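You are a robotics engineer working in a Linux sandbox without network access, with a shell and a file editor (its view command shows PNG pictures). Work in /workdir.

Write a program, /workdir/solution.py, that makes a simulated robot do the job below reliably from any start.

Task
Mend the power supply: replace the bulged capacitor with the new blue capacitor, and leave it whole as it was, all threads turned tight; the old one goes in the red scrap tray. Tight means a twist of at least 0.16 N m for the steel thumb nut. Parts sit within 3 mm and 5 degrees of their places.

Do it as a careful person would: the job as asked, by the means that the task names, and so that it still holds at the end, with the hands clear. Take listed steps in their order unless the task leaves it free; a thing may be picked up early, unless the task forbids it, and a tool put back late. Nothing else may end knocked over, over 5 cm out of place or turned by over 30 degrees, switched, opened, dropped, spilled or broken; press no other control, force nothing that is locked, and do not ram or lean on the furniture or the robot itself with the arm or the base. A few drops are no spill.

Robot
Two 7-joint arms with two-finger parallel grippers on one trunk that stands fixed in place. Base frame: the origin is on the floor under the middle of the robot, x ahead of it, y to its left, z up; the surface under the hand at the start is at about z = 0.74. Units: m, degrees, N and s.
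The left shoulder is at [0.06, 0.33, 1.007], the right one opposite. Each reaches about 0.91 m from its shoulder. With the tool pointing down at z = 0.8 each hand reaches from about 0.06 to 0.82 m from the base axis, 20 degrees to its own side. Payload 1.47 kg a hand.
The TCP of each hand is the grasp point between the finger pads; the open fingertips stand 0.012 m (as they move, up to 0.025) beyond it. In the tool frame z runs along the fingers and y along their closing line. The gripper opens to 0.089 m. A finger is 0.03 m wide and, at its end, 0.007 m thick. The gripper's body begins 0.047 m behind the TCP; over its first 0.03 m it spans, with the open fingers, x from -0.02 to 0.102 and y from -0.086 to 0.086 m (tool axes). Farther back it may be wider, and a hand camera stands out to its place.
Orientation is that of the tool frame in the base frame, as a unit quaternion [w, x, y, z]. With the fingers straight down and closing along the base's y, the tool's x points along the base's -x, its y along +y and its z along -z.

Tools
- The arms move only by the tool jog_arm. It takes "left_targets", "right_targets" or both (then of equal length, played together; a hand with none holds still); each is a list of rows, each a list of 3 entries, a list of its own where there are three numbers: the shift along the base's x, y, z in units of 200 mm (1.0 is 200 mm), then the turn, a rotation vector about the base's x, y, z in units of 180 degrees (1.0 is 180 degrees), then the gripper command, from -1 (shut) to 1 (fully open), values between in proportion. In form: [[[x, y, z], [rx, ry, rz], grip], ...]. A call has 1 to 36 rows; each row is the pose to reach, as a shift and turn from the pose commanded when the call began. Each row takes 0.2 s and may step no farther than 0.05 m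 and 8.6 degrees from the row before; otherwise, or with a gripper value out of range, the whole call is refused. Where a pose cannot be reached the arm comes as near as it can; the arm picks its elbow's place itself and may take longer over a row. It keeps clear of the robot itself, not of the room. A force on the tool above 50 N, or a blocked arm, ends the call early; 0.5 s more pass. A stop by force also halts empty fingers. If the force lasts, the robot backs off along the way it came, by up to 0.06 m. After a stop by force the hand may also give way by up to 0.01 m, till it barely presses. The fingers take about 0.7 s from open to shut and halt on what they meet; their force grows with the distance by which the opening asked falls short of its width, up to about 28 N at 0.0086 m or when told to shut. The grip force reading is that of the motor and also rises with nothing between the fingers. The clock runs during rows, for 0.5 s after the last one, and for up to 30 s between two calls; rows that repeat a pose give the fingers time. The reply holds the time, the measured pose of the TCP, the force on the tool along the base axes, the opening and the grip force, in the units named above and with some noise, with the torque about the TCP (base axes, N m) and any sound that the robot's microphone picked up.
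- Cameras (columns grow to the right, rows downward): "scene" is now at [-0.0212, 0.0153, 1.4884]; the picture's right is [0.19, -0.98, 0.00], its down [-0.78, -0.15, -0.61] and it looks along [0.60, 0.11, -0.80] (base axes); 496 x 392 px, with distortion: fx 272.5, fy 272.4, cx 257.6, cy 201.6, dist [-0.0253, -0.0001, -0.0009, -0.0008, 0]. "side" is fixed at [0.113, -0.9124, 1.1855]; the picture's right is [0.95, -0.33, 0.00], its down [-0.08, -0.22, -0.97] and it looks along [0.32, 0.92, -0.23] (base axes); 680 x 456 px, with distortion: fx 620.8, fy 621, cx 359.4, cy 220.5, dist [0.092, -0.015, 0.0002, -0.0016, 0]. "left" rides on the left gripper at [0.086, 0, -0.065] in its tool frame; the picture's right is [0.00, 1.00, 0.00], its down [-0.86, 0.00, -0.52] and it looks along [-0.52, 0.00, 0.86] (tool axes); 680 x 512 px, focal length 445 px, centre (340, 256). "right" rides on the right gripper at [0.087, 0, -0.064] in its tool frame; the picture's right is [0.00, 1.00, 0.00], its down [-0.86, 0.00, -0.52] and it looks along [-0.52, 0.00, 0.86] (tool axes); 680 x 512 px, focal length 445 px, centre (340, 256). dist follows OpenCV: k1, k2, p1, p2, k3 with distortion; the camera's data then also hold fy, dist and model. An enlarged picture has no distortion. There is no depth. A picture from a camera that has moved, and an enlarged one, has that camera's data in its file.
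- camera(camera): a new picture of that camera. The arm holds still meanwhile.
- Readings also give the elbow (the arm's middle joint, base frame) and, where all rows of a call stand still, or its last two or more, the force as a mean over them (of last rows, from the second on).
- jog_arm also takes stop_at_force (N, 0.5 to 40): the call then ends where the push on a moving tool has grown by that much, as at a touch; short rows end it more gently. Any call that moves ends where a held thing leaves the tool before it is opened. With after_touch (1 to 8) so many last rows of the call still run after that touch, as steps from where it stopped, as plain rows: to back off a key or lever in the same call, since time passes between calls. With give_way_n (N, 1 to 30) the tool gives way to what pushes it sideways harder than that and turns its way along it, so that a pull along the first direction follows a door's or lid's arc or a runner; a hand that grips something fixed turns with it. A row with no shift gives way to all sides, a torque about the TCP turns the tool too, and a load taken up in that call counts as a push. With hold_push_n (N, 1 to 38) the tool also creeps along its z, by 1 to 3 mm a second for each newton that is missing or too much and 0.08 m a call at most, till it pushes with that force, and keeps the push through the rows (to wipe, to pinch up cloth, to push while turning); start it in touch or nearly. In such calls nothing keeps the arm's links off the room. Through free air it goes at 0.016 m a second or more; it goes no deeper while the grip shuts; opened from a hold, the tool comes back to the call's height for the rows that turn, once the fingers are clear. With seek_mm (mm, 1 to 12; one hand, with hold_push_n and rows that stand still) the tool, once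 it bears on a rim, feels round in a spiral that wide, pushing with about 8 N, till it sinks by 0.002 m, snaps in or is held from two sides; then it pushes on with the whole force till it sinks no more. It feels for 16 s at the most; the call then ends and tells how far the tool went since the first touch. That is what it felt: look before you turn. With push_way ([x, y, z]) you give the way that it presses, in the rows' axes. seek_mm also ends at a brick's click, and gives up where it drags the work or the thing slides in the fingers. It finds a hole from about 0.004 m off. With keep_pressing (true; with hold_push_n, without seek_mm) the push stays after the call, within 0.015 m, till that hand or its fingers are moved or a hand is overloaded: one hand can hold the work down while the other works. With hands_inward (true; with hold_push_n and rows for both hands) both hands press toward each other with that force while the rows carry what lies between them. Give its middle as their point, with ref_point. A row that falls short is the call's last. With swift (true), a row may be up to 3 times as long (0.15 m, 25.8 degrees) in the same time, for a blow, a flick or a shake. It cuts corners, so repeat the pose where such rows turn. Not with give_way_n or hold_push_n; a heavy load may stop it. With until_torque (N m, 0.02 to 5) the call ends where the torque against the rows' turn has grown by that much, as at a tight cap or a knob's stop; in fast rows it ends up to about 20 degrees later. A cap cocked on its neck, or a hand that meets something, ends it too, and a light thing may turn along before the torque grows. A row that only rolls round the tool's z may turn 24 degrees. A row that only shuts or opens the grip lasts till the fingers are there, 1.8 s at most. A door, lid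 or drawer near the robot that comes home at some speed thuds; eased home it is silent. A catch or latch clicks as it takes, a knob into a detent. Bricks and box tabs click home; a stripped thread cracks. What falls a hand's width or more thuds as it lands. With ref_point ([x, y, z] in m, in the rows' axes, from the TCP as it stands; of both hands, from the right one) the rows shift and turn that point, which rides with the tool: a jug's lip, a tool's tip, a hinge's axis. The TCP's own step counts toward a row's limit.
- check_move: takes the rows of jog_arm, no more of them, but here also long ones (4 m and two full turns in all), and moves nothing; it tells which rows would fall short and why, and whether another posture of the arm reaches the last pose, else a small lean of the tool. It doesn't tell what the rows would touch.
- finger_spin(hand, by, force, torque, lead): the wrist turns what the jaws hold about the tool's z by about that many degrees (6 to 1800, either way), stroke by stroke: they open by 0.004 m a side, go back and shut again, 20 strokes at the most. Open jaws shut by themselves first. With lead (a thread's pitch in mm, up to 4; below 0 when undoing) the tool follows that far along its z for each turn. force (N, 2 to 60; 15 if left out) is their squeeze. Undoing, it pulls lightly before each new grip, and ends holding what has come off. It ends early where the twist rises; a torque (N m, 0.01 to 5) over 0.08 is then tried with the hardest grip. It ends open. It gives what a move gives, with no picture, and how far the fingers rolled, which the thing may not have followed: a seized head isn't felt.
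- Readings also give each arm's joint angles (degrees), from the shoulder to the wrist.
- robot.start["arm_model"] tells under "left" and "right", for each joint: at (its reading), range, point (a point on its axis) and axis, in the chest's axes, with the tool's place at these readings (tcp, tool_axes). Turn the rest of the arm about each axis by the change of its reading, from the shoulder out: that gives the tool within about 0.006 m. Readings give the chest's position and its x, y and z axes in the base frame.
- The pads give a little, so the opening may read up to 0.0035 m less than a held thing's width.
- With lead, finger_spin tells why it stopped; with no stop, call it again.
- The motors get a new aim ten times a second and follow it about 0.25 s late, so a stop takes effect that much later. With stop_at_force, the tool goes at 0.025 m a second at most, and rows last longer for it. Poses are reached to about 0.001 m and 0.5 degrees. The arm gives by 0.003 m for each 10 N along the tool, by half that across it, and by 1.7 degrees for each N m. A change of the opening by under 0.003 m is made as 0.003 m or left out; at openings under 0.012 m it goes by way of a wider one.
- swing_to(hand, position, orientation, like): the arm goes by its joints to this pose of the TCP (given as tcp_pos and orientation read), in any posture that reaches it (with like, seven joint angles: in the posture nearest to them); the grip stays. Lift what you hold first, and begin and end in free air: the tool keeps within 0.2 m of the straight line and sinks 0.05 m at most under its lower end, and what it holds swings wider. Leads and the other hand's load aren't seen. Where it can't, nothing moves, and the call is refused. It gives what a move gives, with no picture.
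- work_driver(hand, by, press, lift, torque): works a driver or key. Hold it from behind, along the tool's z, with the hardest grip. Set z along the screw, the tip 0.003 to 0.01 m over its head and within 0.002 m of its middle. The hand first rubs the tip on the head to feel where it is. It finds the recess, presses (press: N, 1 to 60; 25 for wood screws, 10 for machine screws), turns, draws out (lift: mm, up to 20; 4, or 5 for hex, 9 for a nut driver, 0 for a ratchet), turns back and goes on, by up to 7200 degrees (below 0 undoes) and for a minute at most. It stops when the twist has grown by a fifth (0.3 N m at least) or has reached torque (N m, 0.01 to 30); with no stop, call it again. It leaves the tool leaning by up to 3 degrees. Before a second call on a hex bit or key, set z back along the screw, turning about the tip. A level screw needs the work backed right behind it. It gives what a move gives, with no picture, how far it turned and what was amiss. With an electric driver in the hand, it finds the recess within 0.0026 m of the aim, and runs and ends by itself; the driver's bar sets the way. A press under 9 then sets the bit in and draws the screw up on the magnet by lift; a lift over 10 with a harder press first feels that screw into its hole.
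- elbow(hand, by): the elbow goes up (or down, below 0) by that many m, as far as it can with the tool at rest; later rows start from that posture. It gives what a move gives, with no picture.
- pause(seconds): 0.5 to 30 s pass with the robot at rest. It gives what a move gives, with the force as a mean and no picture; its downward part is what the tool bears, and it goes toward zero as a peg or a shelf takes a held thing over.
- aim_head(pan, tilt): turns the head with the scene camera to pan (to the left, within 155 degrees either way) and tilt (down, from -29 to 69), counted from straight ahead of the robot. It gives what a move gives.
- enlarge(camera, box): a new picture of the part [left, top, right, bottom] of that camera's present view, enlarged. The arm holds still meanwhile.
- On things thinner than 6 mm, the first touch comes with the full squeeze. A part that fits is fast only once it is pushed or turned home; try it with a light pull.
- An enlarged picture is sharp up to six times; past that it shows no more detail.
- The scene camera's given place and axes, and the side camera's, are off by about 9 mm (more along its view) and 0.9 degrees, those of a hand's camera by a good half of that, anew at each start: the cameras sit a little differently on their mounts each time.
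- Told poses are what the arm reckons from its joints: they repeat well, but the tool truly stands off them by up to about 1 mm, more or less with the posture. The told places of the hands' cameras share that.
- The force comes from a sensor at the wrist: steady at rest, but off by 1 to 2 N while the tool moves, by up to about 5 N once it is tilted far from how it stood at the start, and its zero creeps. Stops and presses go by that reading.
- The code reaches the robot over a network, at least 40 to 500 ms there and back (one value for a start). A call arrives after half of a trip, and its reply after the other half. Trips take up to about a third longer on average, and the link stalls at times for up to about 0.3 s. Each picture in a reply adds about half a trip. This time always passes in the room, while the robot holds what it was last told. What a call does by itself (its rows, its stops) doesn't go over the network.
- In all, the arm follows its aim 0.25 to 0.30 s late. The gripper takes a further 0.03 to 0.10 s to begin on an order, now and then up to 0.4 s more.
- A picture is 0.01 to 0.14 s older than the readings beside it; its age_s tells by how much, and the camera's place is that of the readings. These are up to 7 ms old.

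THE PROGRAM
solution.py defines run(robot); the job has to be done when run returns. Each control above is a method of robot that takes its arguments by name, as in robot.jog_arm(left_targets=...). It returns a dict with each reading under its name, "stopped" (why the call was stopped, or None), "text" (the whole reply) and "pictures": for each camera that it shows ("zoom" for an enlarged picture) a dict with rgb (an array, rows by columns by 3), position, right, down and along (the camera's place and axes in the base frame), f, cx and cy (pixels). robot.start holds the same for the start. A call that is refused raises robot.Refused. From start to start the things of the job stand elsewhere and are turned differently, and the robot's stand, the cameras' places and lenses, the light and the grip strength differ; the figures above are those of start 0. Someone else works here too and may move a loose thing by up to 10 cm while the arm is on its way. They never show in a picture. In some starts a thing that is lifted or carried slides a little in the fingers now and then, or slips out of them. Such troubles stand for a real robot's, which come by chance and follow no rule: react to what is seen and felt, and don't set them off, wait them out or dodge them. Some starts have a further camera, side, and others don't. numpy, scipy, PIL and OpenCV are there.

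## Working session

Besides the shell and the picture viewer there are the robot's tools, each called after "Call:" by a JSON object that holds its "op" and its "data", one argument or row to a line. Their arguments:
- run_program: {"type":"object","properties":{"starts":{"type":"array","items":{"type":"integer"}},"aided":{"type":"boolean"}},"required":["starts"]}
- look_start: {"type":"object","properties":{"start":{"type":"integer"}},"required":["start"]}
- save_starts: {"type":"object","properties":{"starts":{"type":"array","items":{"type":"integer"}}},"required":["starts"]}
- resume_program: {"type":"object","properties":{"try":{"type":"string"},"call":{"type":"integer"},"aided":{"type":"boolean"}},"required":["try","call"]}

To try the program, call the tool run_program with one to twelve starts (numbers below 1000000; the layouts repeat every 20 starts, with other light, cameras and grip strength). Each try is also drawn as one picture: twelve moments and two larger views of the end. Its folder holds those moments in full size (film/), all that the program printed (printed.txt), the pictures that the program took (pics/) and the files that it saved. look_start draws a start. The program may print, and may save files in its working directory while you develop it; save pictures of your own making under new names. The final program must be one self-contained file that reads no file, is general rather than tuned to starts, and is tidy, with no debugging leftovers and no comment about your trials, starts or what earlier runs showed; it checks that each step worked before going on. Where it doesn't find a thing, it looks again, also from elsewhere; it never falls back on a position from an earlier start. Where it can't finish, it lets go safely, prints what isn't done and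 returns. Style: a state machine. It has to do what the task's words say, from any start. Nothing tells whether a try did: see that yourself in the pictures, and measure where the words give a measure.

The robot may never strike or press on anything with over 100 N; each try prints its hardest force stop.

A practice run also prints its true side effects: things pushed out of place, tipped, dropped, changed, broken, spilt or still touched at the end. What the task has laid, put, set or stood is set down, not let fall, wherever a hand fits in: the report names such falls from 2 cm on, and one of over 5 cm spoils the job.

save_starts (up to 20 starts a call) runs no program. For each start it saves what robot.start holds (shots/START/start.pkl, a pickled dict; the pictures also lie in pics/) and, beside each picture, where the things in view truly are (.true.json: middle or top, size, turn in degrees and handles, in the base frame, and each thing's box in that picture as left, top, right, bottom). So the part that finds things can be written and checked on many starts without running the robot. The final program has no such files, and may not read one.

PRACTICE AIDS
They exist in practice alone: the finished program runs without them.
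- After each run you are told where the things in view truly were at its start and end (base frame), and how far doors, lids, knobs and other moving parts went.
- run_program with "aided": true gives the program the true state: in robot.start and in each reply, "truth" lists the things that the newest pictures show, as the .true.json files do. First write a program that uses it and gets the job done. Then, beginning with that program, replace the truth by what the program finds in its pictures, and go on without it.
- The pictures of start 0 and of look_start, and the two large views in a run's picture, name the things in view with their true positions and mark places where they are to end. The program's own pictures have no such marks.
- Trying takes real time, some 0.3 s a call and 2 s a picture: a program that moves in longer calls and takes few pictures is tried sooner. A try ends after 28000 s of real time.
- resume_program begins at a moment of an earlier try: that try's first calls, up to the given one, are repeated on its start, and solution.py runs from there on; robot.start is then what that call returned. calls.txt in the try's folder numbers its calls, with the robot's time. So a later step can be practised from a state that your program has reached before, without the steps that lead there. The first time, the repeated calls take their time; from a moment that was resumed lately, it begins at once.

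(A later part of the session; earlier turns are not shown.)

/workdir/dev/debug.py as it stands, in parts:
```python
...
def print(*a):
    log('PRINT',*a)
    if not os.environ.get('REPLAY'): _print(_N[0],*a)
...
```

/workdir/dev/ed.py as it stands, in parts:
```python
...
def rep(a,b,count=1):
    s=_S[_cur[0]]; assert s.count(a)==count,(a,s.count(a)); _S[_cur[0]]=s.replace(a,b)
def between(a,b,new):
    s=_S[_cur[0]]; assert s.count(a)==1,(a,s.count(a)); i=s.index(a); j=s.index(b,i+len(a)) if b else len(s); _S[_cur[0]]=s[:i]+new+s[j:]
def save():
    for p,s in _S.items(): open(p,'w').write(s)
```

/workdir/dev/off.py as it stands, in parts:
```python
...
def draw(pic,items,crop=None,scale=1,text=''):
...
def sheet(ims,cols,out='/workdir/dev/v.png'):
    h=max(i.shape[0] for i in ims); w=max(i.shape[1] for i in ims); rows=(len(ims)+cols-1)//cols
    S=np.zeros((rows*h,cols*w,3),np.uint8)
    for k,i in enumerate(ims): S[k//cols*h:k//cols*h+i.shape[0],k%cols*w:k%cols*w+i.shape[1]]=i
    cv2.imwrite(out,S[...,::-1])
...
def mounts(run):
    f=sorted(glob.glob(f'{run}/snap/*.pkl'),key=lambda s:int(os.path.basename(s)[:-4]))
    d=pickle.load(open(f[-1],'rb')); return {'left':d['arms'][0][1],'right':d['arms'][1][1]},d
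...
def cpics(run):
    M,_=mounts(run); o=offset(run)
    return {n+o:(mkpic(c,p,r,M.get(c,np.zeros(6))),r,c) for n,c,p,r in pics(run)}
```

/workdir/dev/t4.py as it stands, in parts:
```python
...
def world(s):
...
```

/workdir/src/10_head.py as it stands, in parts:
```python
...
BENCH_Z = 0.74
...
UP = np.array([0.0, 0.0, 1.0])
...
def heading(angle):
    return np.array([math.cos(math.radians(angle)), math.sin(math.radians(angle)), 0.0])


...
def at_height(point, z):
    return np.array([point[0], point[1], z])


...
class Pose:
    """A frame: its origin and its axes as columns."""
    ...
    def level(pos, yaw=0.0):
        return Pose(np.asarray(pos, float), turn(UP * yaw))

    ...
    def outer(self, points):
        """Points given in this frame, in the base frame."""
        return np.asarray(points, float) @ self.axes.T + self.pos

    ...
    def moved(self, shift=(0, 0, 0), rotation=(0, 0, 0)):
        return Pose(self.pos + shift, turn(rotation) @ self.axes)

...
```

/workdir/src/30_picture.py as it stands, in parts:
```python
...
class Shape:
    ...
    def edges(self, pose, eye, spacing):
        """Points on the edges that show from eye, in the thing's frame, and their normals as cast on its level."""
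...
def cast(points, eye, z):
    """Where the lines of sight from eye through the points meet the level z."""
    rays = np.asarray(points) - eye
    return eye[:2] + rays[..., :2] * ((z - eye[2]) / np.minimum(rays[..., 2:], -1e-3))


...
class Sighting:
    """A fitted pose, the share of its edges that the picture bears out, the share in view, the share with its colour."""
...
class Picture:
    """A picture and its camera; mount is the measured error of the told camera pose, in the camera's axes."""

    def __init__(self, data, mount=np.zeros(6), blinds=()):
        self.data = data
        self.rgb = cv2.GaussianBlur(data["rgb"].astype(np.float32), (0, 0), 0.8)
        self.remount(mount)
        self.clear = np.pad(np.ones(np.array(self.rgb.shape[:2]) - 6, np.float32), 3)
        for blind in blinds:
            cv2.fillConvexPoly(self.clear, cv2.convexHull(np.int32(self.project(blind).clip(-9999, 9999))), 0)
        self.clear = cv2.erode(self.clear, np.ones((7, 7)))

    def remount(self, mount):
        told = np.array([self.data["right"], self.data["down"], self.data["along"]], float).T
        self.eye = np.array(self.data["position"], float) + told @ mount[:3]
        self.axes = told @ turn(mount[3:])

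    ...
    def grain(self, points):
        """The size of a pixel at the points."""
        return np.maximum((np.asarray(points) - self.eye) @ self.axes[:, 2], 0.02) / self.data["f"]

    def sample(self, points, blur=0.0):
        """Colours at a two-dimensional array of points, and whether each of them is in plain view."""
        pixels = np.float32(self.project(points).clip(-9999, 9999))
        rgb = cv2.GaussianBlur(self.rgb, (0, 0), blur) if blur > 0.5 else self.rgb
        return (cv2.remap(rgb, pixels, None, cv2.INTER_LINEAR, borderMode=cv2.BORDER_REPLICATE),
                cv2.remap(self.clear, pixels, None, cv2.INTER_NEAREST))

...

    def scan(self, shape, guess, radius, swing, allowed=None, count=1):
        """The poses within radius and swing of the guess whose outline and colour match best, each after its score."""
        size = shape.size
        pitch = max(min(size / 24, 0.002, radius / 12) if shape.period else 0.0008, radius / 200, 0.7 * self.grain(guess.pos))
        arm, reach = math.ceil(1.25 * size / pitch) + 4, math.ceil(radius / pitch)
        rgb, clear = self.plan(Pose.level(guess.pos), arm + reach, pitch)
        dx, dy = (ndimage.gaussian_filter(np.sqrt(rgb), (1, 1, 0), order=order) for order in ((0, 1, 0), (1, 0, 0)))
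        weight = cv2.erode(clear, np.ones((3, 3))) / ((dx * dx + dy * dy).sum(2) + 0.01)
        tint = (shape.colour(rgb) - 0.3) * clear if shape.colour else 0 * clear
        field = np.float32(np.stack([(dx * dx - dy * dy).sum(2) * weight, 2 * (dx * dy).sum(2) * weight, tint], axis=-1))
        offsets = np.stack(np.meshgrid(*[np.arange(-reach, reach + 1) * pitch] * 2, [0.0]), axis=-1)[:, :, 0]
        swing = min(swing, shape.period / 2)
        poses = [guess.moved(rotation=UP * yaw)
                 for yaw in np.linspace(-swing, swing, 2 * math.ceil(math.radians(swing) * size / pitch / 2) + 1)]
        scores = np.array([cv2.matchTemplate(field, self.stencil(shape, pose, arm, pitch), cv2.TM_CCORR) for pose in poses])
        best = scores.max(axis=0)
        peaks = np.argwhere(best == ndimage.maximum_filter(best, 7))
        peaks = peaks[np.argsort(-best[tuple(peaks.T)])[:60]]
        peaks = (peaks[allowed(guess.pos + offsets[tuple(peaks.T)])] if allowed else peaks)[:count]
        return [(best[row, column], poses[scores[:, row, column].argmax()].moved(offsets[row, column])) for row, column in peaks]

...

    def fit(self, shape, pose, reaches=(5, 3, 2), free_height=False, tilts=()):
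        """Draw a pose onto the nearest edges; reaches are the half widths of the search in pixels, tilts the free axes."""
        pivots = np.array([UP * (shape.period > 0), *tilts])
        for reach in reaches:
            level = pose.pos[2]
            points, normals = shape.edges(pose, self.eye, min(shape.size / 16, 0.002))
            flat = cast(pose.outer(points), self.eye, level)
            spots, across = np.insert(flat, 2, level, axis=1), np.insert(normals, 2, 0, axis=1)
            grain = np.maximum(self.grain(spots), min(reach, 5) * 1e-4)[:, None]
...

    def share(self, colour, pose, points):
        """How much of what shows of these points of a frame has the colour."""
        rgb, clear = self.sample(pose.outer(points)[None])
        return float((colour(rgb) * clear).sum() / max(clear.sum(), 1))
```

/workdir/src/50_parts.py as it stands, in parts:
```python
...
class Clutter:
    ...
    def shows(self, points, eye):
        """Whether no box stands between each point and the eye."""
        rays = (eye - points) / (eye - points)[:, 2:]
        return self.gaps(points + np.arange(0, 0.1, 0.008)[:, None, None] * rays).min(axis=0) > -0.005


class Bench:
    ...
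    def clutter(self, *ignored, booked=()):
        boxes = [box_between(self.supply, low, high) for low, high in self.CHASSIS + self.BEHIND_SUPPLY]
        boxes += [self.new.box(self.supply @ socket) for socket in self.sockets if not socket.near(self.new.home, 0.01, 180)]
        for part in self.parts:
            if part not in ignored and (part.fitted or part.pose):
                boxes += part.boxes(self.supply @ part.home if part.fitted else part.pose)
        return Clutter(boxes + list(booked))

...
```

```bash
cd /workdir; ls runs | tail -20; cat dev/slides.py; cat dev/lg.sh; cat dev/tr.py
```

```text
013_start17
013_start19
013_start2
013_start8
013_start9
014_start1
015_start1
016_start1
017_start1
018_start1
019_start1
020_start1
021_start0
021_start2
021_start3
021_start4
021_start5
021_start6
021_start7
021_start9
# slides.py RUNPREFIX : slides in the fingers, slip-outs and moved things, from the truth of aided runs
exec(open('/workdir/dev/off.py').read())
for run in sorted(sum((glob.glob(f'/workdir/runs/{a}*') for a in sys.argv[1:]),[])):
    o=offset(run); last={}; held={}; st={}; cur=''
    for l in open(run+'/log.txt'):
        if l.startswith('=='): cur=l[3:l.index('(')]
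        elif l.split() and l.split()[0].isdigit(): st[int(l.split()[0])]=cur
    out=[]
    for i,(n,kw,r) in enumerate(recs(run)):
        k=i+1+o
        if 'left_tcp_pos' not in r: continue
        if r.get('stopped') and 'left the tool' in r['stopped']: out.append(f'  {k} SLIP {st.get(k)} row {r["stopped"].split()[3]}/{len(kw.get("left_targets") or kw.get("right_targets"))}')
        for h in('left','right'):
            T=toolpose(r,h)
            if r[h+'_gripper_force']<15 or r[h+'_gripper_width']<0.015: held.pop(h,None); continue
            c=[x for x in r.get('truth') or [] if 'centre' in x and np.linalg.norm(T.inner(x['centre'])-[0,0,0.02])<0.035 and not any(w in x['name'] for w in('tray','chassis'))]
            c=[x for x in c if abs((sorted(x['size'])[1])-r[h+'_gripper_width'])<0.005 or 'cap' in x['name'] and 'cover' not in x['name'] and r[h+'_gripper_width']<0.03]
            if not c: continue
            x=min(c,key=lambda x:np.linalg.norm(T.inner(x['centre'])-[0,0,0.02])); rel=T.inner(x['centre'])*1000; free=np.linalg.norm(r[h+'_force'])<3.5
            if h in held and held[h][0]==x['name'] and free and np.linalg.norm(rel-held[h][1])>2.2: out.append(f'  {k} slide {st.get(k)} {(rel-held[h][1]).round(1)} tilt {held[h][2]}->{x["tilt"]}')
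            if free or h not in held: held[h]=(x['name'],rel,x['tilt'])
    print(os.path.basename(run)); print('\n'.join(out)) if out else None
#!/bin/bash
# lg.sh RUN FROM TO : log lines between two call numbers, shortened
awk -v a=$2 -v b=${3:-99999} '{ if ($1 ~ /^[0-9]+$/) n=$1; if (n>=a && n<=b) print }' /workdir/runs/$1*/log.txt | sed -e "s/{'swift': True}/sw/; s/{'stop_at_force': [0-9.]*}/saf/; s/STOP stopped in row/STOP/; s/ (\(left\|right\) hand).*//; s/ J4=[0-9]*//; s/  */ /g; s/{'camera': \(.*\)}/\1/" | cut -c1-${W:-190}
# tr.py RUN NAME FROM TO : truth of a thing per call
exec(open('/workdir/dev/off.py').read())
run=glob.glob(f'/workdir/runs/{sys.argv[1]}*')[0]; o=offset(run); last=None
for i,(n,kw,r) in enumerate(recs(run)):
    k=i+1+o
    if not int(sys.argv[3])<=k<=int(sys.argv[4]): continue
    t=[{a:b for a,b in x.items() if a not in('name','box','size')} for x in (r.get('truth') or []) if sys.argv[2] in x['name']]
    s=str([[v for v in x.values()] for x in t])
    if s!=last: print(k,n,s[:230])
    last=s
```

Call:
{"op": "run_program", "data": {
  "starts": [2,0],
  "aided": true
}}

```text
start 2: the program ran to its end; ended at 1067 s after 405 calls; force stops 0; side effects: none; picture: runs/022_start2/film.png
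truly, at the start (base frame, m): green capacitor cover middle [0.658, 0.042, 0.821], turned -45.0 degrees; blue capacitor middle [0.713, -0.123, 0.753], turned -180.0 degrees; steel thumb nut middle [0.6, 0.1, 0.858], turned -45.0 degrees; steel thumb nut middle [0.716, -0.016, 0.858], turned -45.0 degrees; red scrap tray top [0.487, 0.008, 0.744], turned -81.0 degrees; red scrap tray middle [0.487, 0.008, 0.754], turned -81.0 degrees
truly, at the end (base frame, m): aluminium clamp bar middle [0.639, 0.118, 0.793], turned -41.0 degrees; red insulating strip middle [0.622, 0.011, 0.8], turned -46.0 degrees; green capacitor cover middle [0.596, -0.077, 0.77], turned -75.0 degrees; blue capacitor middle [0.625, 0.075, 0.81], turned -45.0 degrees; blue capacitor middle [0.658, 0.042, 0.81], turned -45.0 degrees; blue capacitor middle [0.69, 0.01, 0.811], turned -45.0 degrees; steel thumb nut middle [0.471, 0.12, 0.747], turned -19.0 degrees; steel thumb nut middle [0.659, -0.207, 0.747], turned 24.0 degrees; bulged capacitor middle [0.486, 0.009, 0.771], turned -60.0 degrees; red scrap tray top [0.487, 0.008, 0.744], turned -81.0 degrees
169 park: the load left the left hand
207 search: the insulating strip is nowhere to be seen
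215 park: the load left the left hand
242 search: the clamp bar is nowhere to be seen
311 search: the clamp bar is nowhere to be seen
339 search: the clamp bar is nowhere to be seen
367 search: the clamp bar is nowhere to be seen
403 search: the clamp bar is nowhere to be seen
405 Not done: the cover is not in its place; the insulating strip is not in its place; the clamp bar is not in its place; the left thumb nut is not in its place; the right thumb nut is not in its place; the left thumb nut is not known to be tight; the right thumb nut is not known to be tight

start 0: the program ran to its end; ended at 731 s after 308 calls; force stops 0; side effects: none; picture: runs/022_start0/film.png
truly, at the start (base frame, m): green capacitor cover middle [0.545, 0.165, 0.821], turned -90.0 degrees; blue capacitor middle [0.457, 0.005, 0.753], turned -39.0 degrees; steel thumb nut middle [0.545, 0.247, 0.858], turned -90.0 degrees; steel thumb nut middle [0.545, 0.083, 0.858], turned -90.0 degrees; red scrap tray top [0.424, 0.287, 0.744], turned -81.0 degrees; small plywood block middle [0.55, -0.04, 0.749], turned -90.0 degrees; red scrap tray middle [0.424, 0.287, 0.754], turned -81.0 degrees; power supply chassis middle [0.59, 0.165, 0.8], turned -90.0 degrees
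truly, at the end (base frame, m): green capacitor cover middle [0.545, 0.165, 0.821], turned -91.0 degrees; blue capacitor middle [0.545, 0.166, 0.81], turned -89.0 degrees; steel thumb nut middle [0.545, 0.248, 0.858], turned 126.0 degrees; steel thumb nut middle [0.544, 0.084, 0.858], turned 52.0 degrees; bulged capacitor middle [0.425, 0.288, 0.771], turned -80.0 degrees; red scrap tray top [0.424, 0.287, 0.744], turned -81.0 degrees; red scrap tray middle [0.424, 0.287, 0.754], turned -81.0 degrees
308 The supply is mended: left thumb nut 0.28 N m, right thumb nut 0.23 N m
```

View /workdir/runs/022_start2/film.png

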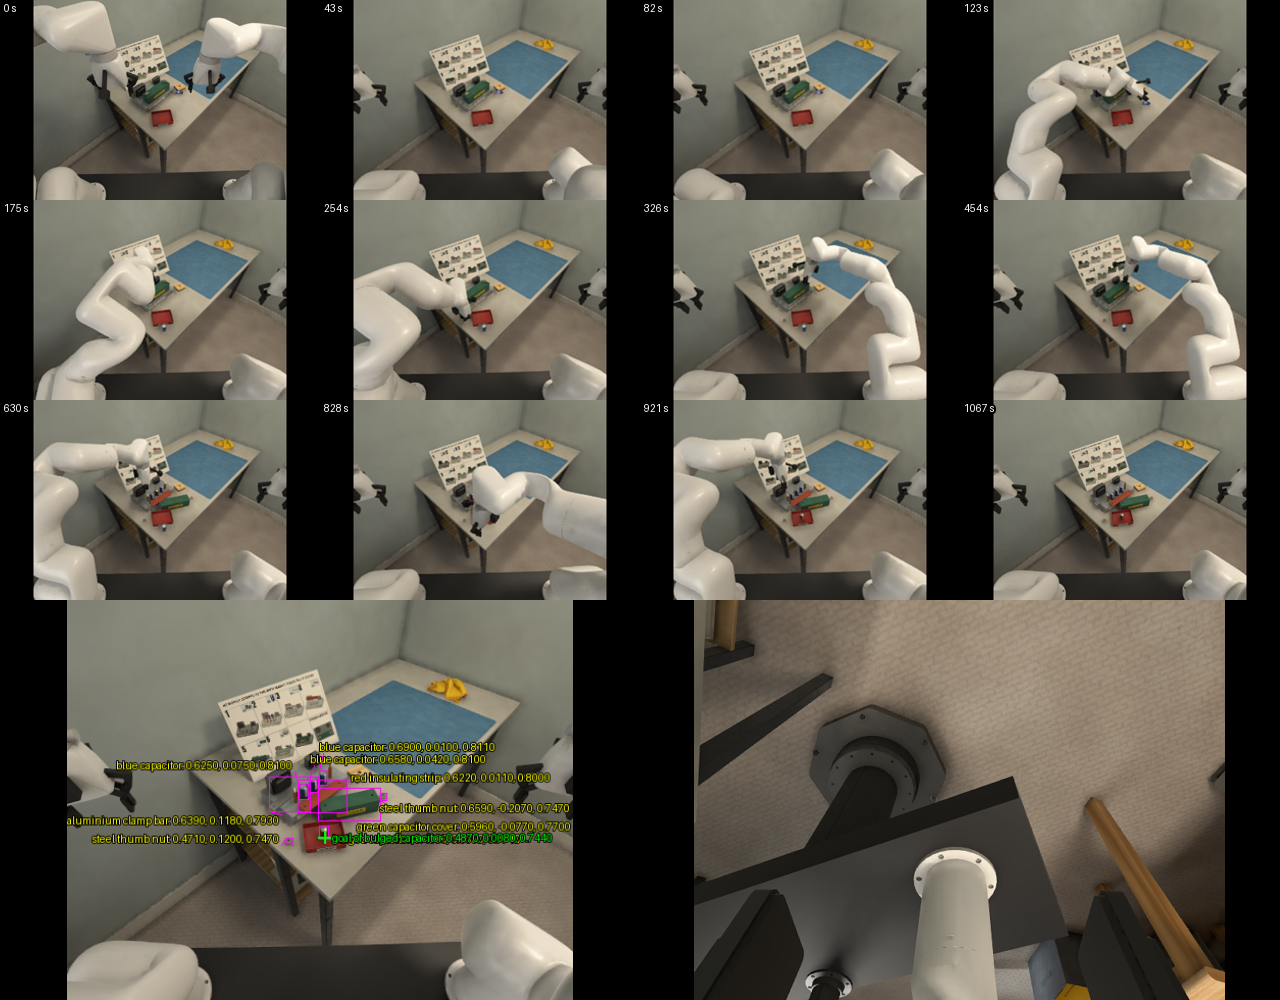

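```bash
cd /workdir; W=200 dev/lg.sh 022_start2 160 175; echo ...; W=200 dev/lg.sh 022_start2 207 220; python3 dev/tr.py 022_start2 strip 160 405; python3 dev/tr.py 022_start2 "clamp bar" 207 405;  python3 dev/slides.py 021 022
```

```text
 160 t=496.1 l n=14 d=[ 0. -0. -32.9] r=0.1 saf p=[ 0.5991 -0.0863 0.8058] y=105.0 l=[ 0.1 -0.1] F=[0.6, 0.3, -0.8] Tz=0.0 w=0.056 g=27.6 J7=-35 STOP 5
 161 t=497.5 l n=1 d=[0. 0. 0.] r=0.0 p=[ 0.5992 -0.0864 0.806 ] y=105.0 l=[ 0.1 -0.1] F=[0.1, 0.1, -0.2] Tz=0.0 w=0.0616 g=0.1 J7=-35 
 162 t=498.9 l n=1 d=[0. 0. 0.] r=0.0 p=[ 0.5991 -0.0864 0.8059] y=105.0 l=[ 0.1 -0.1] F=[0.1, 0.0, -0.2] Tz=-0.01 w=0.0704 g=0.1 J7=-35 
 163 t=500.9 l n=5 d=[-0. -0.1 65. ] r=0.0 p=[ 0.599 -0.0865 0.8707] y=105.0 l=[ 0.1 -0.1] F=[0.3, 0.2, -0.4] Tz=-0.01 w=0.0704 g=0.1 J7=-36 
== lift_off insulating strip (call 163, t=501)
 164 t=502.7 l n=4 d=[ 66.1 120.8 61.8] r=30.0 sw p=[0.6652 0.0338 0.9323] y=135.0 l=[ 0.1 -0. ] F=[0.2, -0.8, -0.4] Tz=-0.01 w=0.0616 g=0.1 J7=-19 
 165 camera 'left'
 fit STRIP pic165 r=0.01 [0.6561 0.0432 0.8477] d=[-0.5 0.4 -0.3] yaw=-45.03 sup=0.91 seen=0.60 tint=1.00 OK 0.3s
 166 t=508.4 l n=11 d=[ -0.6 0.6 -64.9] r=0.0 saf p=[0.6646 0.0354 0.8675] y=135.0 l=[ 0.1 -0. ] F=[0.2, 0.2, -0.1] Tz=0.0 w=0.0616 g=0.0 J7=-19 
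 167 t=510.5 l n=1 d=[0. 0. 0.] r=0.0 p=[0.6648 0.0353 0.8678] y=135.0 l=[-0. -0.1] F=[0.6, -0.5, 1.4] Tz=0.01 w=0.0468 g=27.8 J7=-19 
 168 t=512.7 l n=6 d=[ 0. 0. 24.] r=0.0 p=[0.6642 0.035 0.8916] y=135.0 l=[ 0.1 -0. ] F=[0.2, 0.3, -0.7] Tz=0.0 w=0.0468 g=27.2 J7=-19 
== park insulating strip (call 168, t=513)
 169 t=514.7 l n=13 d=[-193. -162. -102.8] r=0.1 p=[ 0.5818 -0.0344 0.9082] y=135.0 l=[ 0. -0.3] F=[0.1, 0.0, -0.2] Tz=-0.01 w=0.0 g=23.0 J7=-10 STOP 5
PRINT park: the load left the left hand
== recover insulating strip (call 169, t=515)
 170 t=516.4 l n=1 d=[0. 0. 0.] r=0.0 p=[ 0.5821 -0.0342 0.9083] y=135.0 l=[ 0. -0.3] F=[0.4, 0.1, -0.2] Tz=-0.01 w=0.006 g=0.1 J7=-10 
 171 t=517.8 l n=1 d=[0. 0. 0.] r=0.0 p=[ 0.5821 -0.0342 0.9083] y=135.0 l=[ 0. -0.3] F=[0.3, 0.1, -0.2] Tz=-0.01 w=0.014 g=0.0 J7=-10 
 172 t=519.8 l n=5 d=[-0.1 -0. 65. ] r=0.0 p=[ 0.5818 -0.0346 0.9724] y=135.0 l=[ 0. -0.3] F=[0.4, 0.3, -0.1] Tz=0.0 w=0.014 g=0.1 J7=-10 
== search insulating strip (call 172, t=520)
 173 t=521.5 l n=1 d=[-14.7 16.1 7.3] r=4.7 sw p=[ 0.5669 -0.0183 0.9799] y=130.5 l=[-0.1 0. ] F=[0.4, 0.0, -0.4] Tz=0.0 w=0.0888 g=0.1 J7=-15 
 174 camera 'left'
 fit STRIP pic174 r=0.17 [0.4406 0.0345 0.744 ] d=[-133. 60.6 0. ] yaw=-81.90 sup=0.43 seen=1.00 tint=0.75 no 1.7s
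 175 t=527.8 l n=14 d=[-237.1 458.4 97.1] r=71.8 sw p=[0.3298 0.4402 1.0776] y=-157.9 l=[-0.2 -0.2] F=[0.5, 0.2, 0.6] Tz=0.0 w=0.0888 g=0.0 J7=13 
...
 207 camera 'right'
 fit STRIP pic207 r=0.17 [ 0.733 -0.2926 0.744 ] d=[-101. -48. 0.] yaw=-135.06 sup=0.46 seen=0.80 tint=0.00 no 1.6s
PRINT search: the insulating strip is nowhere to be seen
== recover insulating strip (call 207, t=605)
 208 t=609.1 r n=1 d=[0. 0. 0.] r=0.0 p=[ 0.7266 -0.2555 0.98 ] y=-173.8 l=[-0.2 0.1] F=[0.3, 0.0, 0.8] Tz=0.0 w=0.0888 g=0.0 J7=9 
== lift_off clamp bar (call 208, t=609)
 209 t=612.6 r n=12 d=[-396.5 -183.7 97.1] r=28.5 sw p=[ 0.3299 -0.4394 1.077 ] y=157.6 l=[-0. -0.1] F=[0.1, -0.5, 0.6] Tz=0.01 w=0.0888 g=0.1 J7=-10 
 210 t=617.4 l n=14 d=[ 335.5 -405.7 -148.6] r=67.1 sw p=[0.6643 0.0339 0.9287] y=134.7 l=[ 0.2 -0.2] F=[0.4, 0.3, -0.3] Tz=0.0 w=0.042 g=0.1 J7=-16 
 211 camera 'left'
 fit BAR pic211 r=0.01 [0.6562 0.0432 0.845 ] d=[-0.5 0.4 1. ] yaw=-45.04 sup=0.85 seen=0.61 tint=1.00 OK 0.3s
 212 t=623.1 l n=11 d=[ -0.3 0.4 -65.1] r=0.1 saf p=[0.6645 0.0346 0.8633] y=134.7 l=[ 0.2 -0.2] F=[0.3, 0.2, -0.1] Tz=0.0 w=0.042 g=0.2 J7=-16 
 213 t=624.5 l n=1 d=[0. 0. 0.] r=0.0 p=[0.6647 0.0348 0.8633] y=134.7 l=[ 0.2 -0.2] F=[0.8, 0.5, 0.0] Tz=-0.03 w=0.028 g=28.2 J7=-16 
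 214 t=626.9 l n=7 d=[ 0. 0. 30.] r=0.0 p=[0.6646 0.0341 0.8935] y=134.7 l=[ 0.2 -0.2] F=[0.3, 0.3, -1.2] Tz=-0.01 w=0.028 g=28.0 J7=-16 
== park clamp bar (call 214, t=627)
 215 t=629.0 l n=18 d=[-112.6 183.1 -103.1] r=90.1 p=[0.6193 0.1067 0.9094] y=99.0 l=[-0.1 -0.2] F=[0.7, -0.2, -0.2] Tz=0.0 w=0.0 g=18.4 J7=-54 STOP 6
PRINT park: the load left the left hand
== recover clamp bar (call 215, t=629)
 216 t=630.4 l n=1 d=[0. 0. 0.] r=0.0 p=[0.6194 0.1067 0.9097] y=99.0 l=[-0.1 -0.3] F=[0.8, 0.0, -0.3] Tz=0.0 w=0.006 g=0.1 J7=-54 
 217 t=631.8 l n=1 d=[0. 0. 0.] r=0.0 p=[0.6194 0.1067 0.9096] y=99.0 l=[-0.1 -0.2] F=[0.6, 0.0, 0.0] Tz=0.0 w=0.014 g=0.1 J7=-54 
 218 t=634.0 l n=5 d=[-0.1 0.1 65. ] r=0.0 p=[0.6194 0.1068 0.975 ] y=99.0 l=[-0.1 -0.3] F=[0.2, 0.2, -0.4] Tz=-0.01 w=0.014 g=0.1 J7=-55 
== search clamp bar (call 218, t=634)
 219 t=635.8 l n=1 d=[-3.4 21.5 5.2] r=0.4 sw p=[0.6154 0.128 0.9795] y=99.4 l=[-0.1 -0.2] F=[0.6, 0.1, -0.2] Tz=-0.01 w=0.0888 g=0.0 J7=-57 
 220 camera 'left'
 fit BAR pic220 r=0.17 [0.6501 0.2245 0.746 ] d=[ 32.6 106.1 0. ] yaw=-45.02 sup=0.45 seen=1.00 tint=1.00 no 1.5s
160 jog_arm [[[0.658, 0.042, 0.846], -45.0, 0, [0.844, 0.848]]]
167 jog_arm [[[0.657, 0.042, 0.846], -45.0, 1, [0.844, 0.848]]]
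168 jog_arm [[[0.657, 0.042, 0.87], -45.0, 1, [0.867, 0.872]]]
169 jog_arm [[[0.622, 0.01, 0.8], -46.0, 7, [0.79, 0.81]]]
269 jog_arm [[[0.622, 0.011, 0.8], -46.0, 7, [0.79, 0.81]]]
207 camera [[[0.658, 0.042, 0.841], -45.0, 0, [0.838, 0.844]]]
213 jog_arm [[[0.657, 0.042, 0.841], -45.0, 0, [0.838, 0.844]]]
214 jog_arm [[[0.657, 0.041, 0.871], -45.0, 0, [0.868, 0.874]]]
215 jog_arm [[[0.639, 0.118, 0.793], -41.0, 0, [0.79, 0.796]]]
228 camera []
230 camera [[[0.639, 0.118, 0.793], -41.0, 0, [0.79, 0.796]]]
262 camera []
268 camera [[[0.639, 0.118, 0.793], -41.0, 0, [0.79, 0.796]]]
298 camera []
300 camera [[[0.639, 0.118, 0.793], -41.0, 0, [0.79, 0.796]]]
325 camera []
331 camera [[[0.639, 0.118, 0.793], -41.0, 0, [0.79, 0.796]]]
333 camera []
343 camera [[[0.639, 0.118, 0.793], -41.0, 0, [0.79, 0.796]]]
353 camera []
359 camera [[[0.639, 0.118, 0.793], -41.0, 0, [0.79, 0.796]]]
361 camera []
371 camera [[[0.639, 0.118, 0.793], -41.0, 0, [0.79, 0.796]]]
391 camera []
395 camera [[[0.639, 0.118, 0.793], -41.0, 0, [0.79, 0.796]]]
397 camera []
403 camera [[[0.639, 0.118, 0.793], -41.0, 0, [0.79, 0.796]]]
021_start0
  265 SLIP start_nut left thumb nut  row 3/35
021_start2
  286 slide park clamp bar  [-1.1 -0.5  2.4] tilt 0->1
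021_start3
  115 slide park cover  [-0.5  1.5  5.5] tilt 1->1
021_start4
021_start5
  117 SLIP park insulating strip  row 11/14
  227 SLIP fetch insulating strip  row 4/4
021_start6
  135 SLIP scrap_old bulged capacitor  row 4/12
021_start7
021_start9
022_start0
022_start2
  160 slide park cover  [-0.1  0.1  4.6] tilt 0->1
  169 SLIP park insulating strip  row 5/13
  215 SLIP park clamp bar  row 6/18
```

```bash
cd /workdir/dev; cat > t20.py <<'E'
from off import *
P=cpics('/workdir/runs/022_start2'); print([ (k,v[2]) for k,v in P.items() if 170<k<280])
sheet([draw(P[k][0],[],text=str(k)) for k in (174,177,220,223)],2)
E
python3 t20.py
```

```text
[(174, 'left'), (178, 'right'), (180, 'right'), (184, 'left'), (186, 'left'), (188, 'left'), (190, 'left'), (192, 'left'), (195, 'right'), (197, 'right'), (199, 'right'), (202, 'left'), (205, 'right'), (207, 'right'), (211, 'left'), (220, 'left'), (222, 'left'), (224, 'left'), (226, 'left'), (228, 'left'), (230, 'left'), (234, 'right'), (236, 'right'), (238, 'right'), (240, 'right'), (242, 'right'), (247, 'left'), (253, 'left'), (260, 'left'), (262, 'left'), (268, 'left')]Traceback (most recent call last):
  File "/workdir/dev/t20.py", line 3, in <module>
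    sheet([draw(P[k][0],[],text=str(k)) for k in (174,177,220,223)],2)
                ~^^^
KeyError: 177
```

```bash
cd /workdir/dev; sed -i 's/(174,177,220,223)/(174,178,220,222)/' t20.py; python3 t20.py >/dev/null
```

```text
(no output)
```

View /workdir/dev/v.png

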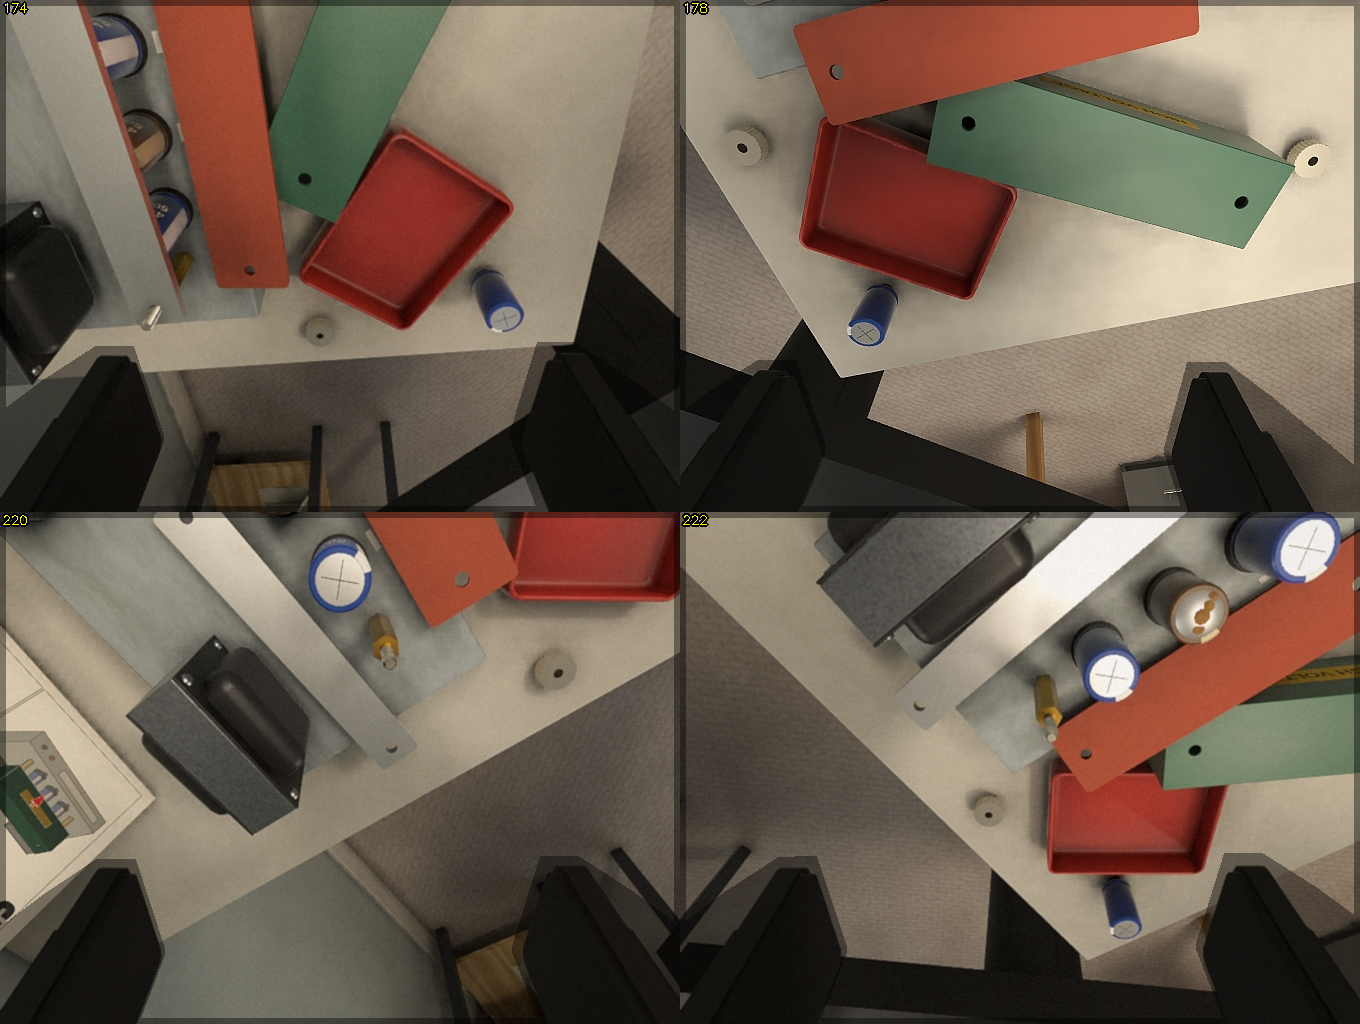

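```bash
cd /workdir; cat dev/ed.py
PYTHONPATH=dev python3 - <<'E'
from ed import *
f('30')
between('    def fit(self, shape, pose, reaches','    def share(self','''    def fit(self, shape, pose, reaches=(5, 3, 2), free_height=False, tilts=(), also=()):
        """Draw a pose onto the nearest edges, here and in the pictures of also.

        reaches are the half widths of the search in pixels, tilts the axes about which the pose may tip.
        """
        pivots = np.array([UP * (shape.period > 0), *tilts])
        for reach in reaches:
            matches = [EdgeMatch(picture, shape, pose, reach) for picture in (self, *also)]

            def shifted(change):
                return pose.moved(change[:3] * [0.001, 0.001, 0.001 * free_height], change[3:] @ pivots)

            def misfit(change):
                trial = shifted(change)
                return np.concatenate([*(match.weight * match.errors(trial) for match in matches), 0.05 * change])

            pose = shifted(least_squares(misfit, np.zeros(3 + len(pivots)), loss="cauchy", f_scale=reach / 4, max_nfev=12).x)
        borne_out, seen, total = sum(match.counts(pose) for match in matches)
        body = shape.solids[0]
        inside = (body + np.roll(body, 1, axis=0) + body.mean(axis=0)) / 3
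        tint = max(picture.share(shape.colour, pose, inside) for picture in (self, *also)) if shape.colour else 1.0
        return Sighting(shape, pose, math.sqrt((borne_out / np.maximum(seen, 1)).prod()), (seen / total).min(), tint)

''')
rep('''        return float((colour(rgb) * clear).sum() / max(clear.sum(), 1))
''','''        return float((colour(rgb) * clear).sum() / max(clear.sum(), 1))


class EdgeMatch:
    """The edges of a shape in some pose, each point with the strongest change of colour within reach pixels of it."""

    def __init__(self, picture, shape, pose, reach):
        self.eye, self.level = picture.eye, pose.pos[2]
        self.points, self.normals = shape.edges(pose, self.eye, min(shape.size / 16, 0.002))
        flat = cast(pose.outer(self.points), self.eye, self.level)
        spots, across = np.insert(flat, 2, self.level, axis=1), np.insert(self.normals, 2, 0, axis=1)
        self.grain = np.maximum(picture.grain(spots), min(reach, 5) * 1e-4)
        steps = np.arange(-reach - 1, reach + 1.1, 0.5)
        lines = spots[:, None] + np.outer(self.grain, steps)[..., None] * across[:, None]
        along = (np.cross(across, UP) * self.grain[:, None])[:, None]
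        samples = [picture.sample(lines + along * side) for side in (-1.5, 0, 1.5)]
        profile, self.seen = sum(rgb for rgb, _ in samples) / 3, samples[1][1].min(axis=1) > 0
        if picture.screen:
            self.seen &= picture.screen.shows(pose.outer(self.points), self.eye)
        contrast = np.linalg.norm(profile[:, 2:] - profile[:, :-2], axis=2)
        peak = 1 + (contrast * np.exp(-(steps[1:-1] / reach) ** 2 / 2))[:, 1:-1].argmax(axis=1)
        before, top, after = (contrast[np.arange(len(peak)), peak + side] for side in (-1, 0, 1))
        offset = steps[1:-1][peak] + 0.25 * np.clip((before - after) / np.minimum(before - 2 * top + after, -1e-6), -2, 2)
        self.found = flat + self.normals * (offset * self.grain)[:, None]
        self.weight = self.seen * np.clip(top / 8, 0, 1)

    def errors(self, pose):
        """By how many pixels each point of a pose misses the edge found for it."""
        return ((cast(pose.outer(self.points), self.eye, self.level) - self.found) * self.normals).sum(axis=1) / self.grain

    def counts(self, pose):
        """How many points are borne out, in view and there at all; each for the edges across and along the shape."""
        lengthwise = (self.normals @ heading(pose.yaw)[:2]) ** 2
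        kinds = [self.weight * (np.abs(self.errors(pose)) < 1.2), self.seen, np.ones(len(self.seen))]
        return np.array(kinds) @ np.array([lengthwise, 1 - lengthwise]).T
''')
rep('''    """A picture and its camera; mount is the measured error of the told camera pose, in the camera's axes."""

    def __init__(self, data, mount=np.zeros(6), blinds=()):
        self.data = data
''','''    """A picture and its camera; mount is the measured error of the told camera pose, in the camera's axes.

    What lies in the blinds is ignored, and so is what a screen of known things hides.
    """

    def __init__(self, data, mount=np.zeros(6), blinds=()):
        self.data, self.screen = data, None
''')
save()
E
cd dev; cat > t21.py <<'E'
from off import *
import t4
run='/workdir/runs/022_start2'; P=cpics(run); M,d=mounts(run)
def bench_of(run,snap):
    d=pickle.load(open(f'{run}/snap/{snap}.pkl','rb')); B=t4.world(0); Q=lambda p:p and Pose(*p)
    B.supply=Q(d['supply']); B.front=d['front']; B.left=d['left']
    for a,(o,m,s) in zip(B.arms,d['arms']): a.opening,a.mount,a.supply=o,m,Q(s)
    for p,(h,po,sp,f,a,pi,tw) in zip(B.parts,d['parts']): p.home,p.pose,p.spot,p.fitted,p.arm,p.pitch,p.twist=Q(h),Q(po),Q(sp),f,(None if a is None else B.arms[a]),pi,tw
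    return B
def strays(picture,part,around,also=()):
    shape=part.shape; peaks=[]
    for rise in (0.005,0.03,0.055,0.08,0.105):
        guess=Pose.level(at_height(around.pos,BENCH_Z+rise))
        peaks+=picture.scan(shape,guess,0.15,180,count=3,coarse=0.003)
    out=[]
    for sc,pose in sorted(peaks,key=lambda p:-p[0])[:8]:
        s=picture.fit(shape,pose,(16,10,6,3,2),free_height=True,tilts=pose.axes.T[:2])
        out.append((sc,pose,s))
    return out
if __name__=='__main__':
  ims=[]
  for name,snap,calls,pos in (('strip',208,(174,178),[.6,-.02,0]),('bar',243,(220,222),[.62,.1,0])):
    B=bench_of(run,snap); part=[p for p in B.plates if name in p.name][0]
    for k in calls:
        pic=P[k][0]; pic.screen=B.clutter(*B.plates[1:]); t=time.time()
        r=strays(pic,part,Pose.level(pos)); print(name,k,round(time.time()-t,1))
        for sc,p,s in r: print(f'  {sc:.2f} {p.pos} {p.yaw:.0f} -> {s.pose.pos} {s.pose.yaw:.1f} n={s.pose.axes[:,2].round(2)} sup {s.support:.2f} seen {s.seen:.2f} m {s.merit:.2f}')
        s=max((x[2] for x in r),key=lambda s:s.merit); ims.append(draw(pic,[(s.shape,s.pose)],text=str(k)))
  sheet(ims,2)
E
PYTHONPATH=. python3 - <<'E'
from ed import *
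f('30')
rep("allowed=None, count=1):","allowed=None, count=1, coarse=0.0):")
rep("radius / 200, 0.7 * self.grain(guess.pos))","radius / 200, 0.7 * self.grain(guess.pos), coarse)")
save()
E
ls ../runs/022_start2/snap; python3 t21.py
```

```text
# tiny editor: from ed import *; f('60'); rep(a,b); between(a,b,new); save()
import glob
_S={}; _cur=[None]
def f(n):
    p=glob.glob(f'/workdir/src/{n}*.py')[0] if n[0].isdigit() else '/workdir/'+n; _cur[0]=p; _S.setdefault(p,open(p).read())
def rep(a,b,count=1):
    s=_S[_cur[0]]; assert s.count(a)==count,(a,s.count(a)); _S[_cur[0]]=s.replace(a,b)
def between(a,b,new):
    s=_S[_cur[0]]; assert s.count(a)==1,(a,s.count(a)); i=s.index(a); j=s.index(b,i+len(a)) if b else len(s); _S[_cur[0]]=s[:i]+new+s[j:]
def save():
    for p,s in _S.items(): open(p,'w').write(s)
151.pkl
163.pkl
208.pkl
243.pkl
260.pkl
282.pkl
31.pkl
312.pkl
340.pkl
368.pkl
381.pkl
44.pkl
57.pkl
88.pkl
strip 174 2.3
  1.43 [0.609 0.034 0.77 ] -48 -> [0.621  0.0113 0.8015] -46.2 n=[0.11 0.02 0.99] sup 0.88 seen 0.49 m 0.88
  1.38 [0.606 0.049 0.745] -48 -> [0.5996 0.0405 0.7753] -48.3 n=[-0.22  0.03  0.97] sup 0.44 seen 0.57 m 0.44
  1.30 [0.618 0.016 0.795] -48 -> [0.621  0.0113 0.8014] -46.2 n=[0.1  0.02 0.99] sup 0.87 seen 0.49 m 0.87
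  1.18 [0.6   0.037 0.795] -48 -> [0.6029 0.0326 0.7935] -45.8 n=[-0.04 -0.14  0.99] sup 0.56 seen 0.60 m 0.56
  1.05 [0.621 0.001 0.82 ] -48 -> [0.621  0.0113 0.8014] -46.2 n=[0.1  0.02 0.99] sup 0.88 seen 0.49 m 0.88
  0.96 [0.606 0.019 0.82 ] -48 -> [0.603  0.0324 0.7937] -45.8 n=[-0.03 -0.13  0.99] sup 0.57 seen 0.60 m 0.57
  0.76 [0.504 0.076 0.745] 21 -> [0.5117 0.0754 0.741 ] 13.4 n=[0.08 0.23 0.97] sup 0.57 seen 0.50 m 0.57
  0.75 [ 0.63  -0.02   0.845] -45 -> [0.6125 0.0171 0.8154] -48.8 n=[-0.12  0.17  0.98] sup 0.68 seen 0.50 m 0.68
strip 178 2.3
  1.06 [0.6   0.022 0.745] -48 -> [0.5993 0.0292 0.7834] -42.6 n=[-0.14  0.31  0.94] sup 0.76 seen 0.42 m 0.76
  1.01 [0.609 0.016 0.77 ] -48 -> [0.6185 0.009  0.7823] -48.5 n=[ 0.22 -0.21  0.95] sup 0.77 seen 0.50 m 0.77
  0.97 [0.618 0.013 0.795] -45 -> [0.6227 0.0093 0.8018] -46.1 n=[0.12 0.03 0.99] sup 0.99 seen 0.58 m 0.99
  0.85 [0.624 0.001 0.77 ] -45 -> [0.6217 0.006  0.789 ] -45.1 n=[-0.14 -0.07  0.99] sup 0.52 seen 0.47 m 0.52
  0.81 [0.63  0.007 0.82 ] -45 -> [0.6234 0.0105 0.81  ] -45.2 n=[0.06 0.11 0.99] sup 0.86 seen 0.58 m 0.86
  0.71 [0.51  0.061 0.745] 10 -> [0.5286 0.0628 0.751 ] 13.7 n=[0.22 0.28 0.93] sup 0.55 seen 0.50 m 0.55
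  0.69 [0.528 0.052 0.77 ] 7 -> [0.5459 0.0521 0.7847] 10.0 n=[ 0.09 -0.    1.  ] sup 0.52 seen 0.50 m 0.52
  0.67 [0.639 0.001 0.845] -45 -> [0.6231 0.0141 0.8246] -43.7 n=[-0.06  0.24  0.97] sup 0.83 seen 0.55 m 0.83
bar 220 2.3
  0.71 [0.632 0.13  0.77 ] -43 -> [0.625  0.1356 0.7802] -44.4 n=[-0.2   0.08  0.98] sup 0.55 seen 0.52 m 0.55
  0.69 [0.626 0.145 0.745] -43 -> [0.6316 0.1266 0.7881] -42.6 n=[-0.14 -0.    0.99] sup 0.60 seen 0.70 m 0.60
  0.67 [0.638 0.121 0.795] -40 -> [0.6359 0.1215 0.7913] -41.2 n=[-0.11 -0.1   0.99] sup 0.63 seen 0.64 m 0.63
  0.66 [0.65  0.124 0.745] -40 -> [0.6439 0.0835 0.8044] -57.3 n=[-0.27 -0.05  0.96] sup 0.20 seen 0.50 m 0.20
  0.66 [0.638 0.133 0.745] -43 -> [0.641  0.1174 0.7902] -41.1 n=[-0.16 -0.16  0.97] sup 0.53 seen 0.50 m 0.53
  0.64 [0.647 0.121 0.77 ] -40 -> [0.6432 0.1154 0.7903] -41.0 n=[-0.15 -0.17  0.97] sup 0.50 seen 0.50 m 0.50
  0.56 [0.608 0.154 0.77 ] -40 -> [0.5932 0.1632 0.7806] -45.5 n=[-0.21  0.17  0.96] sup 0.46 seen 0.89 m 0.46
  0.56 [0.614 0.139 0.795] -40 -> [0.6124 0.142  0.791 ] -40.9 n=[-0.12 -0.14  0.98] sup 0.39 seen 1.00 m 0.39
bar 222 2.2
  0.70 [0.614 0.127 0.745] -40 -> [0.637  0.1189 0.796 ] -40.6 n=[0.05 0.1  0.99] sup 0.78 seen 0.50 m 0.78
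  0.68 [0.626 0.124 0.77 ] -40 -> [0.6157 0.1415 0.8217] -35.7 n=[-0.26  0.63  0.73] sup 0.40 seen 1.00 m 0.40
  0.63 [0.626 0.115 0.745] -43 -> [0.6427 0.1141 0.7962] -40.7 n=[0.13 0.18 0.97] sup 0.53 seen 0.50 m 0.53
  0.59 [0.599 0.145 0.77 ] -40 -> [0.5815 0.1639 0.7796] -37.9 n=[-0.19  0.32  0.93] sup 0.45 seen 0.95 m 0.45
  0.58 [0.584 0.151 0.745] -40 -> [0.5964 0.1523 0.7877] -39.1 n=[-0.06  0.22  0.97] sup 0.53 seen 0.98 m 0.53
  0.58 [0.506 0.097 0.845] 43 -> [0.5254 0.1001 0.869 ] 41.9 n=[-0.03 -0.08  1.  ] sup 0.54 seen 1.00 m 0.54
  0.58 [0.638 0.118 0.795] -40 -> [0.637  0.1189 0.7959] -40.6 n=[0.05 0.1  0.99] sup 0.76 seen 0.50 m 0.76
  0.57 [0.614 0.139 0.795] -40 -> [0.6105 0.1418 0.7958] -40.8 n=[0.07 0.09 0.99] sup 0.59 seen 0.93 m 0.59
```

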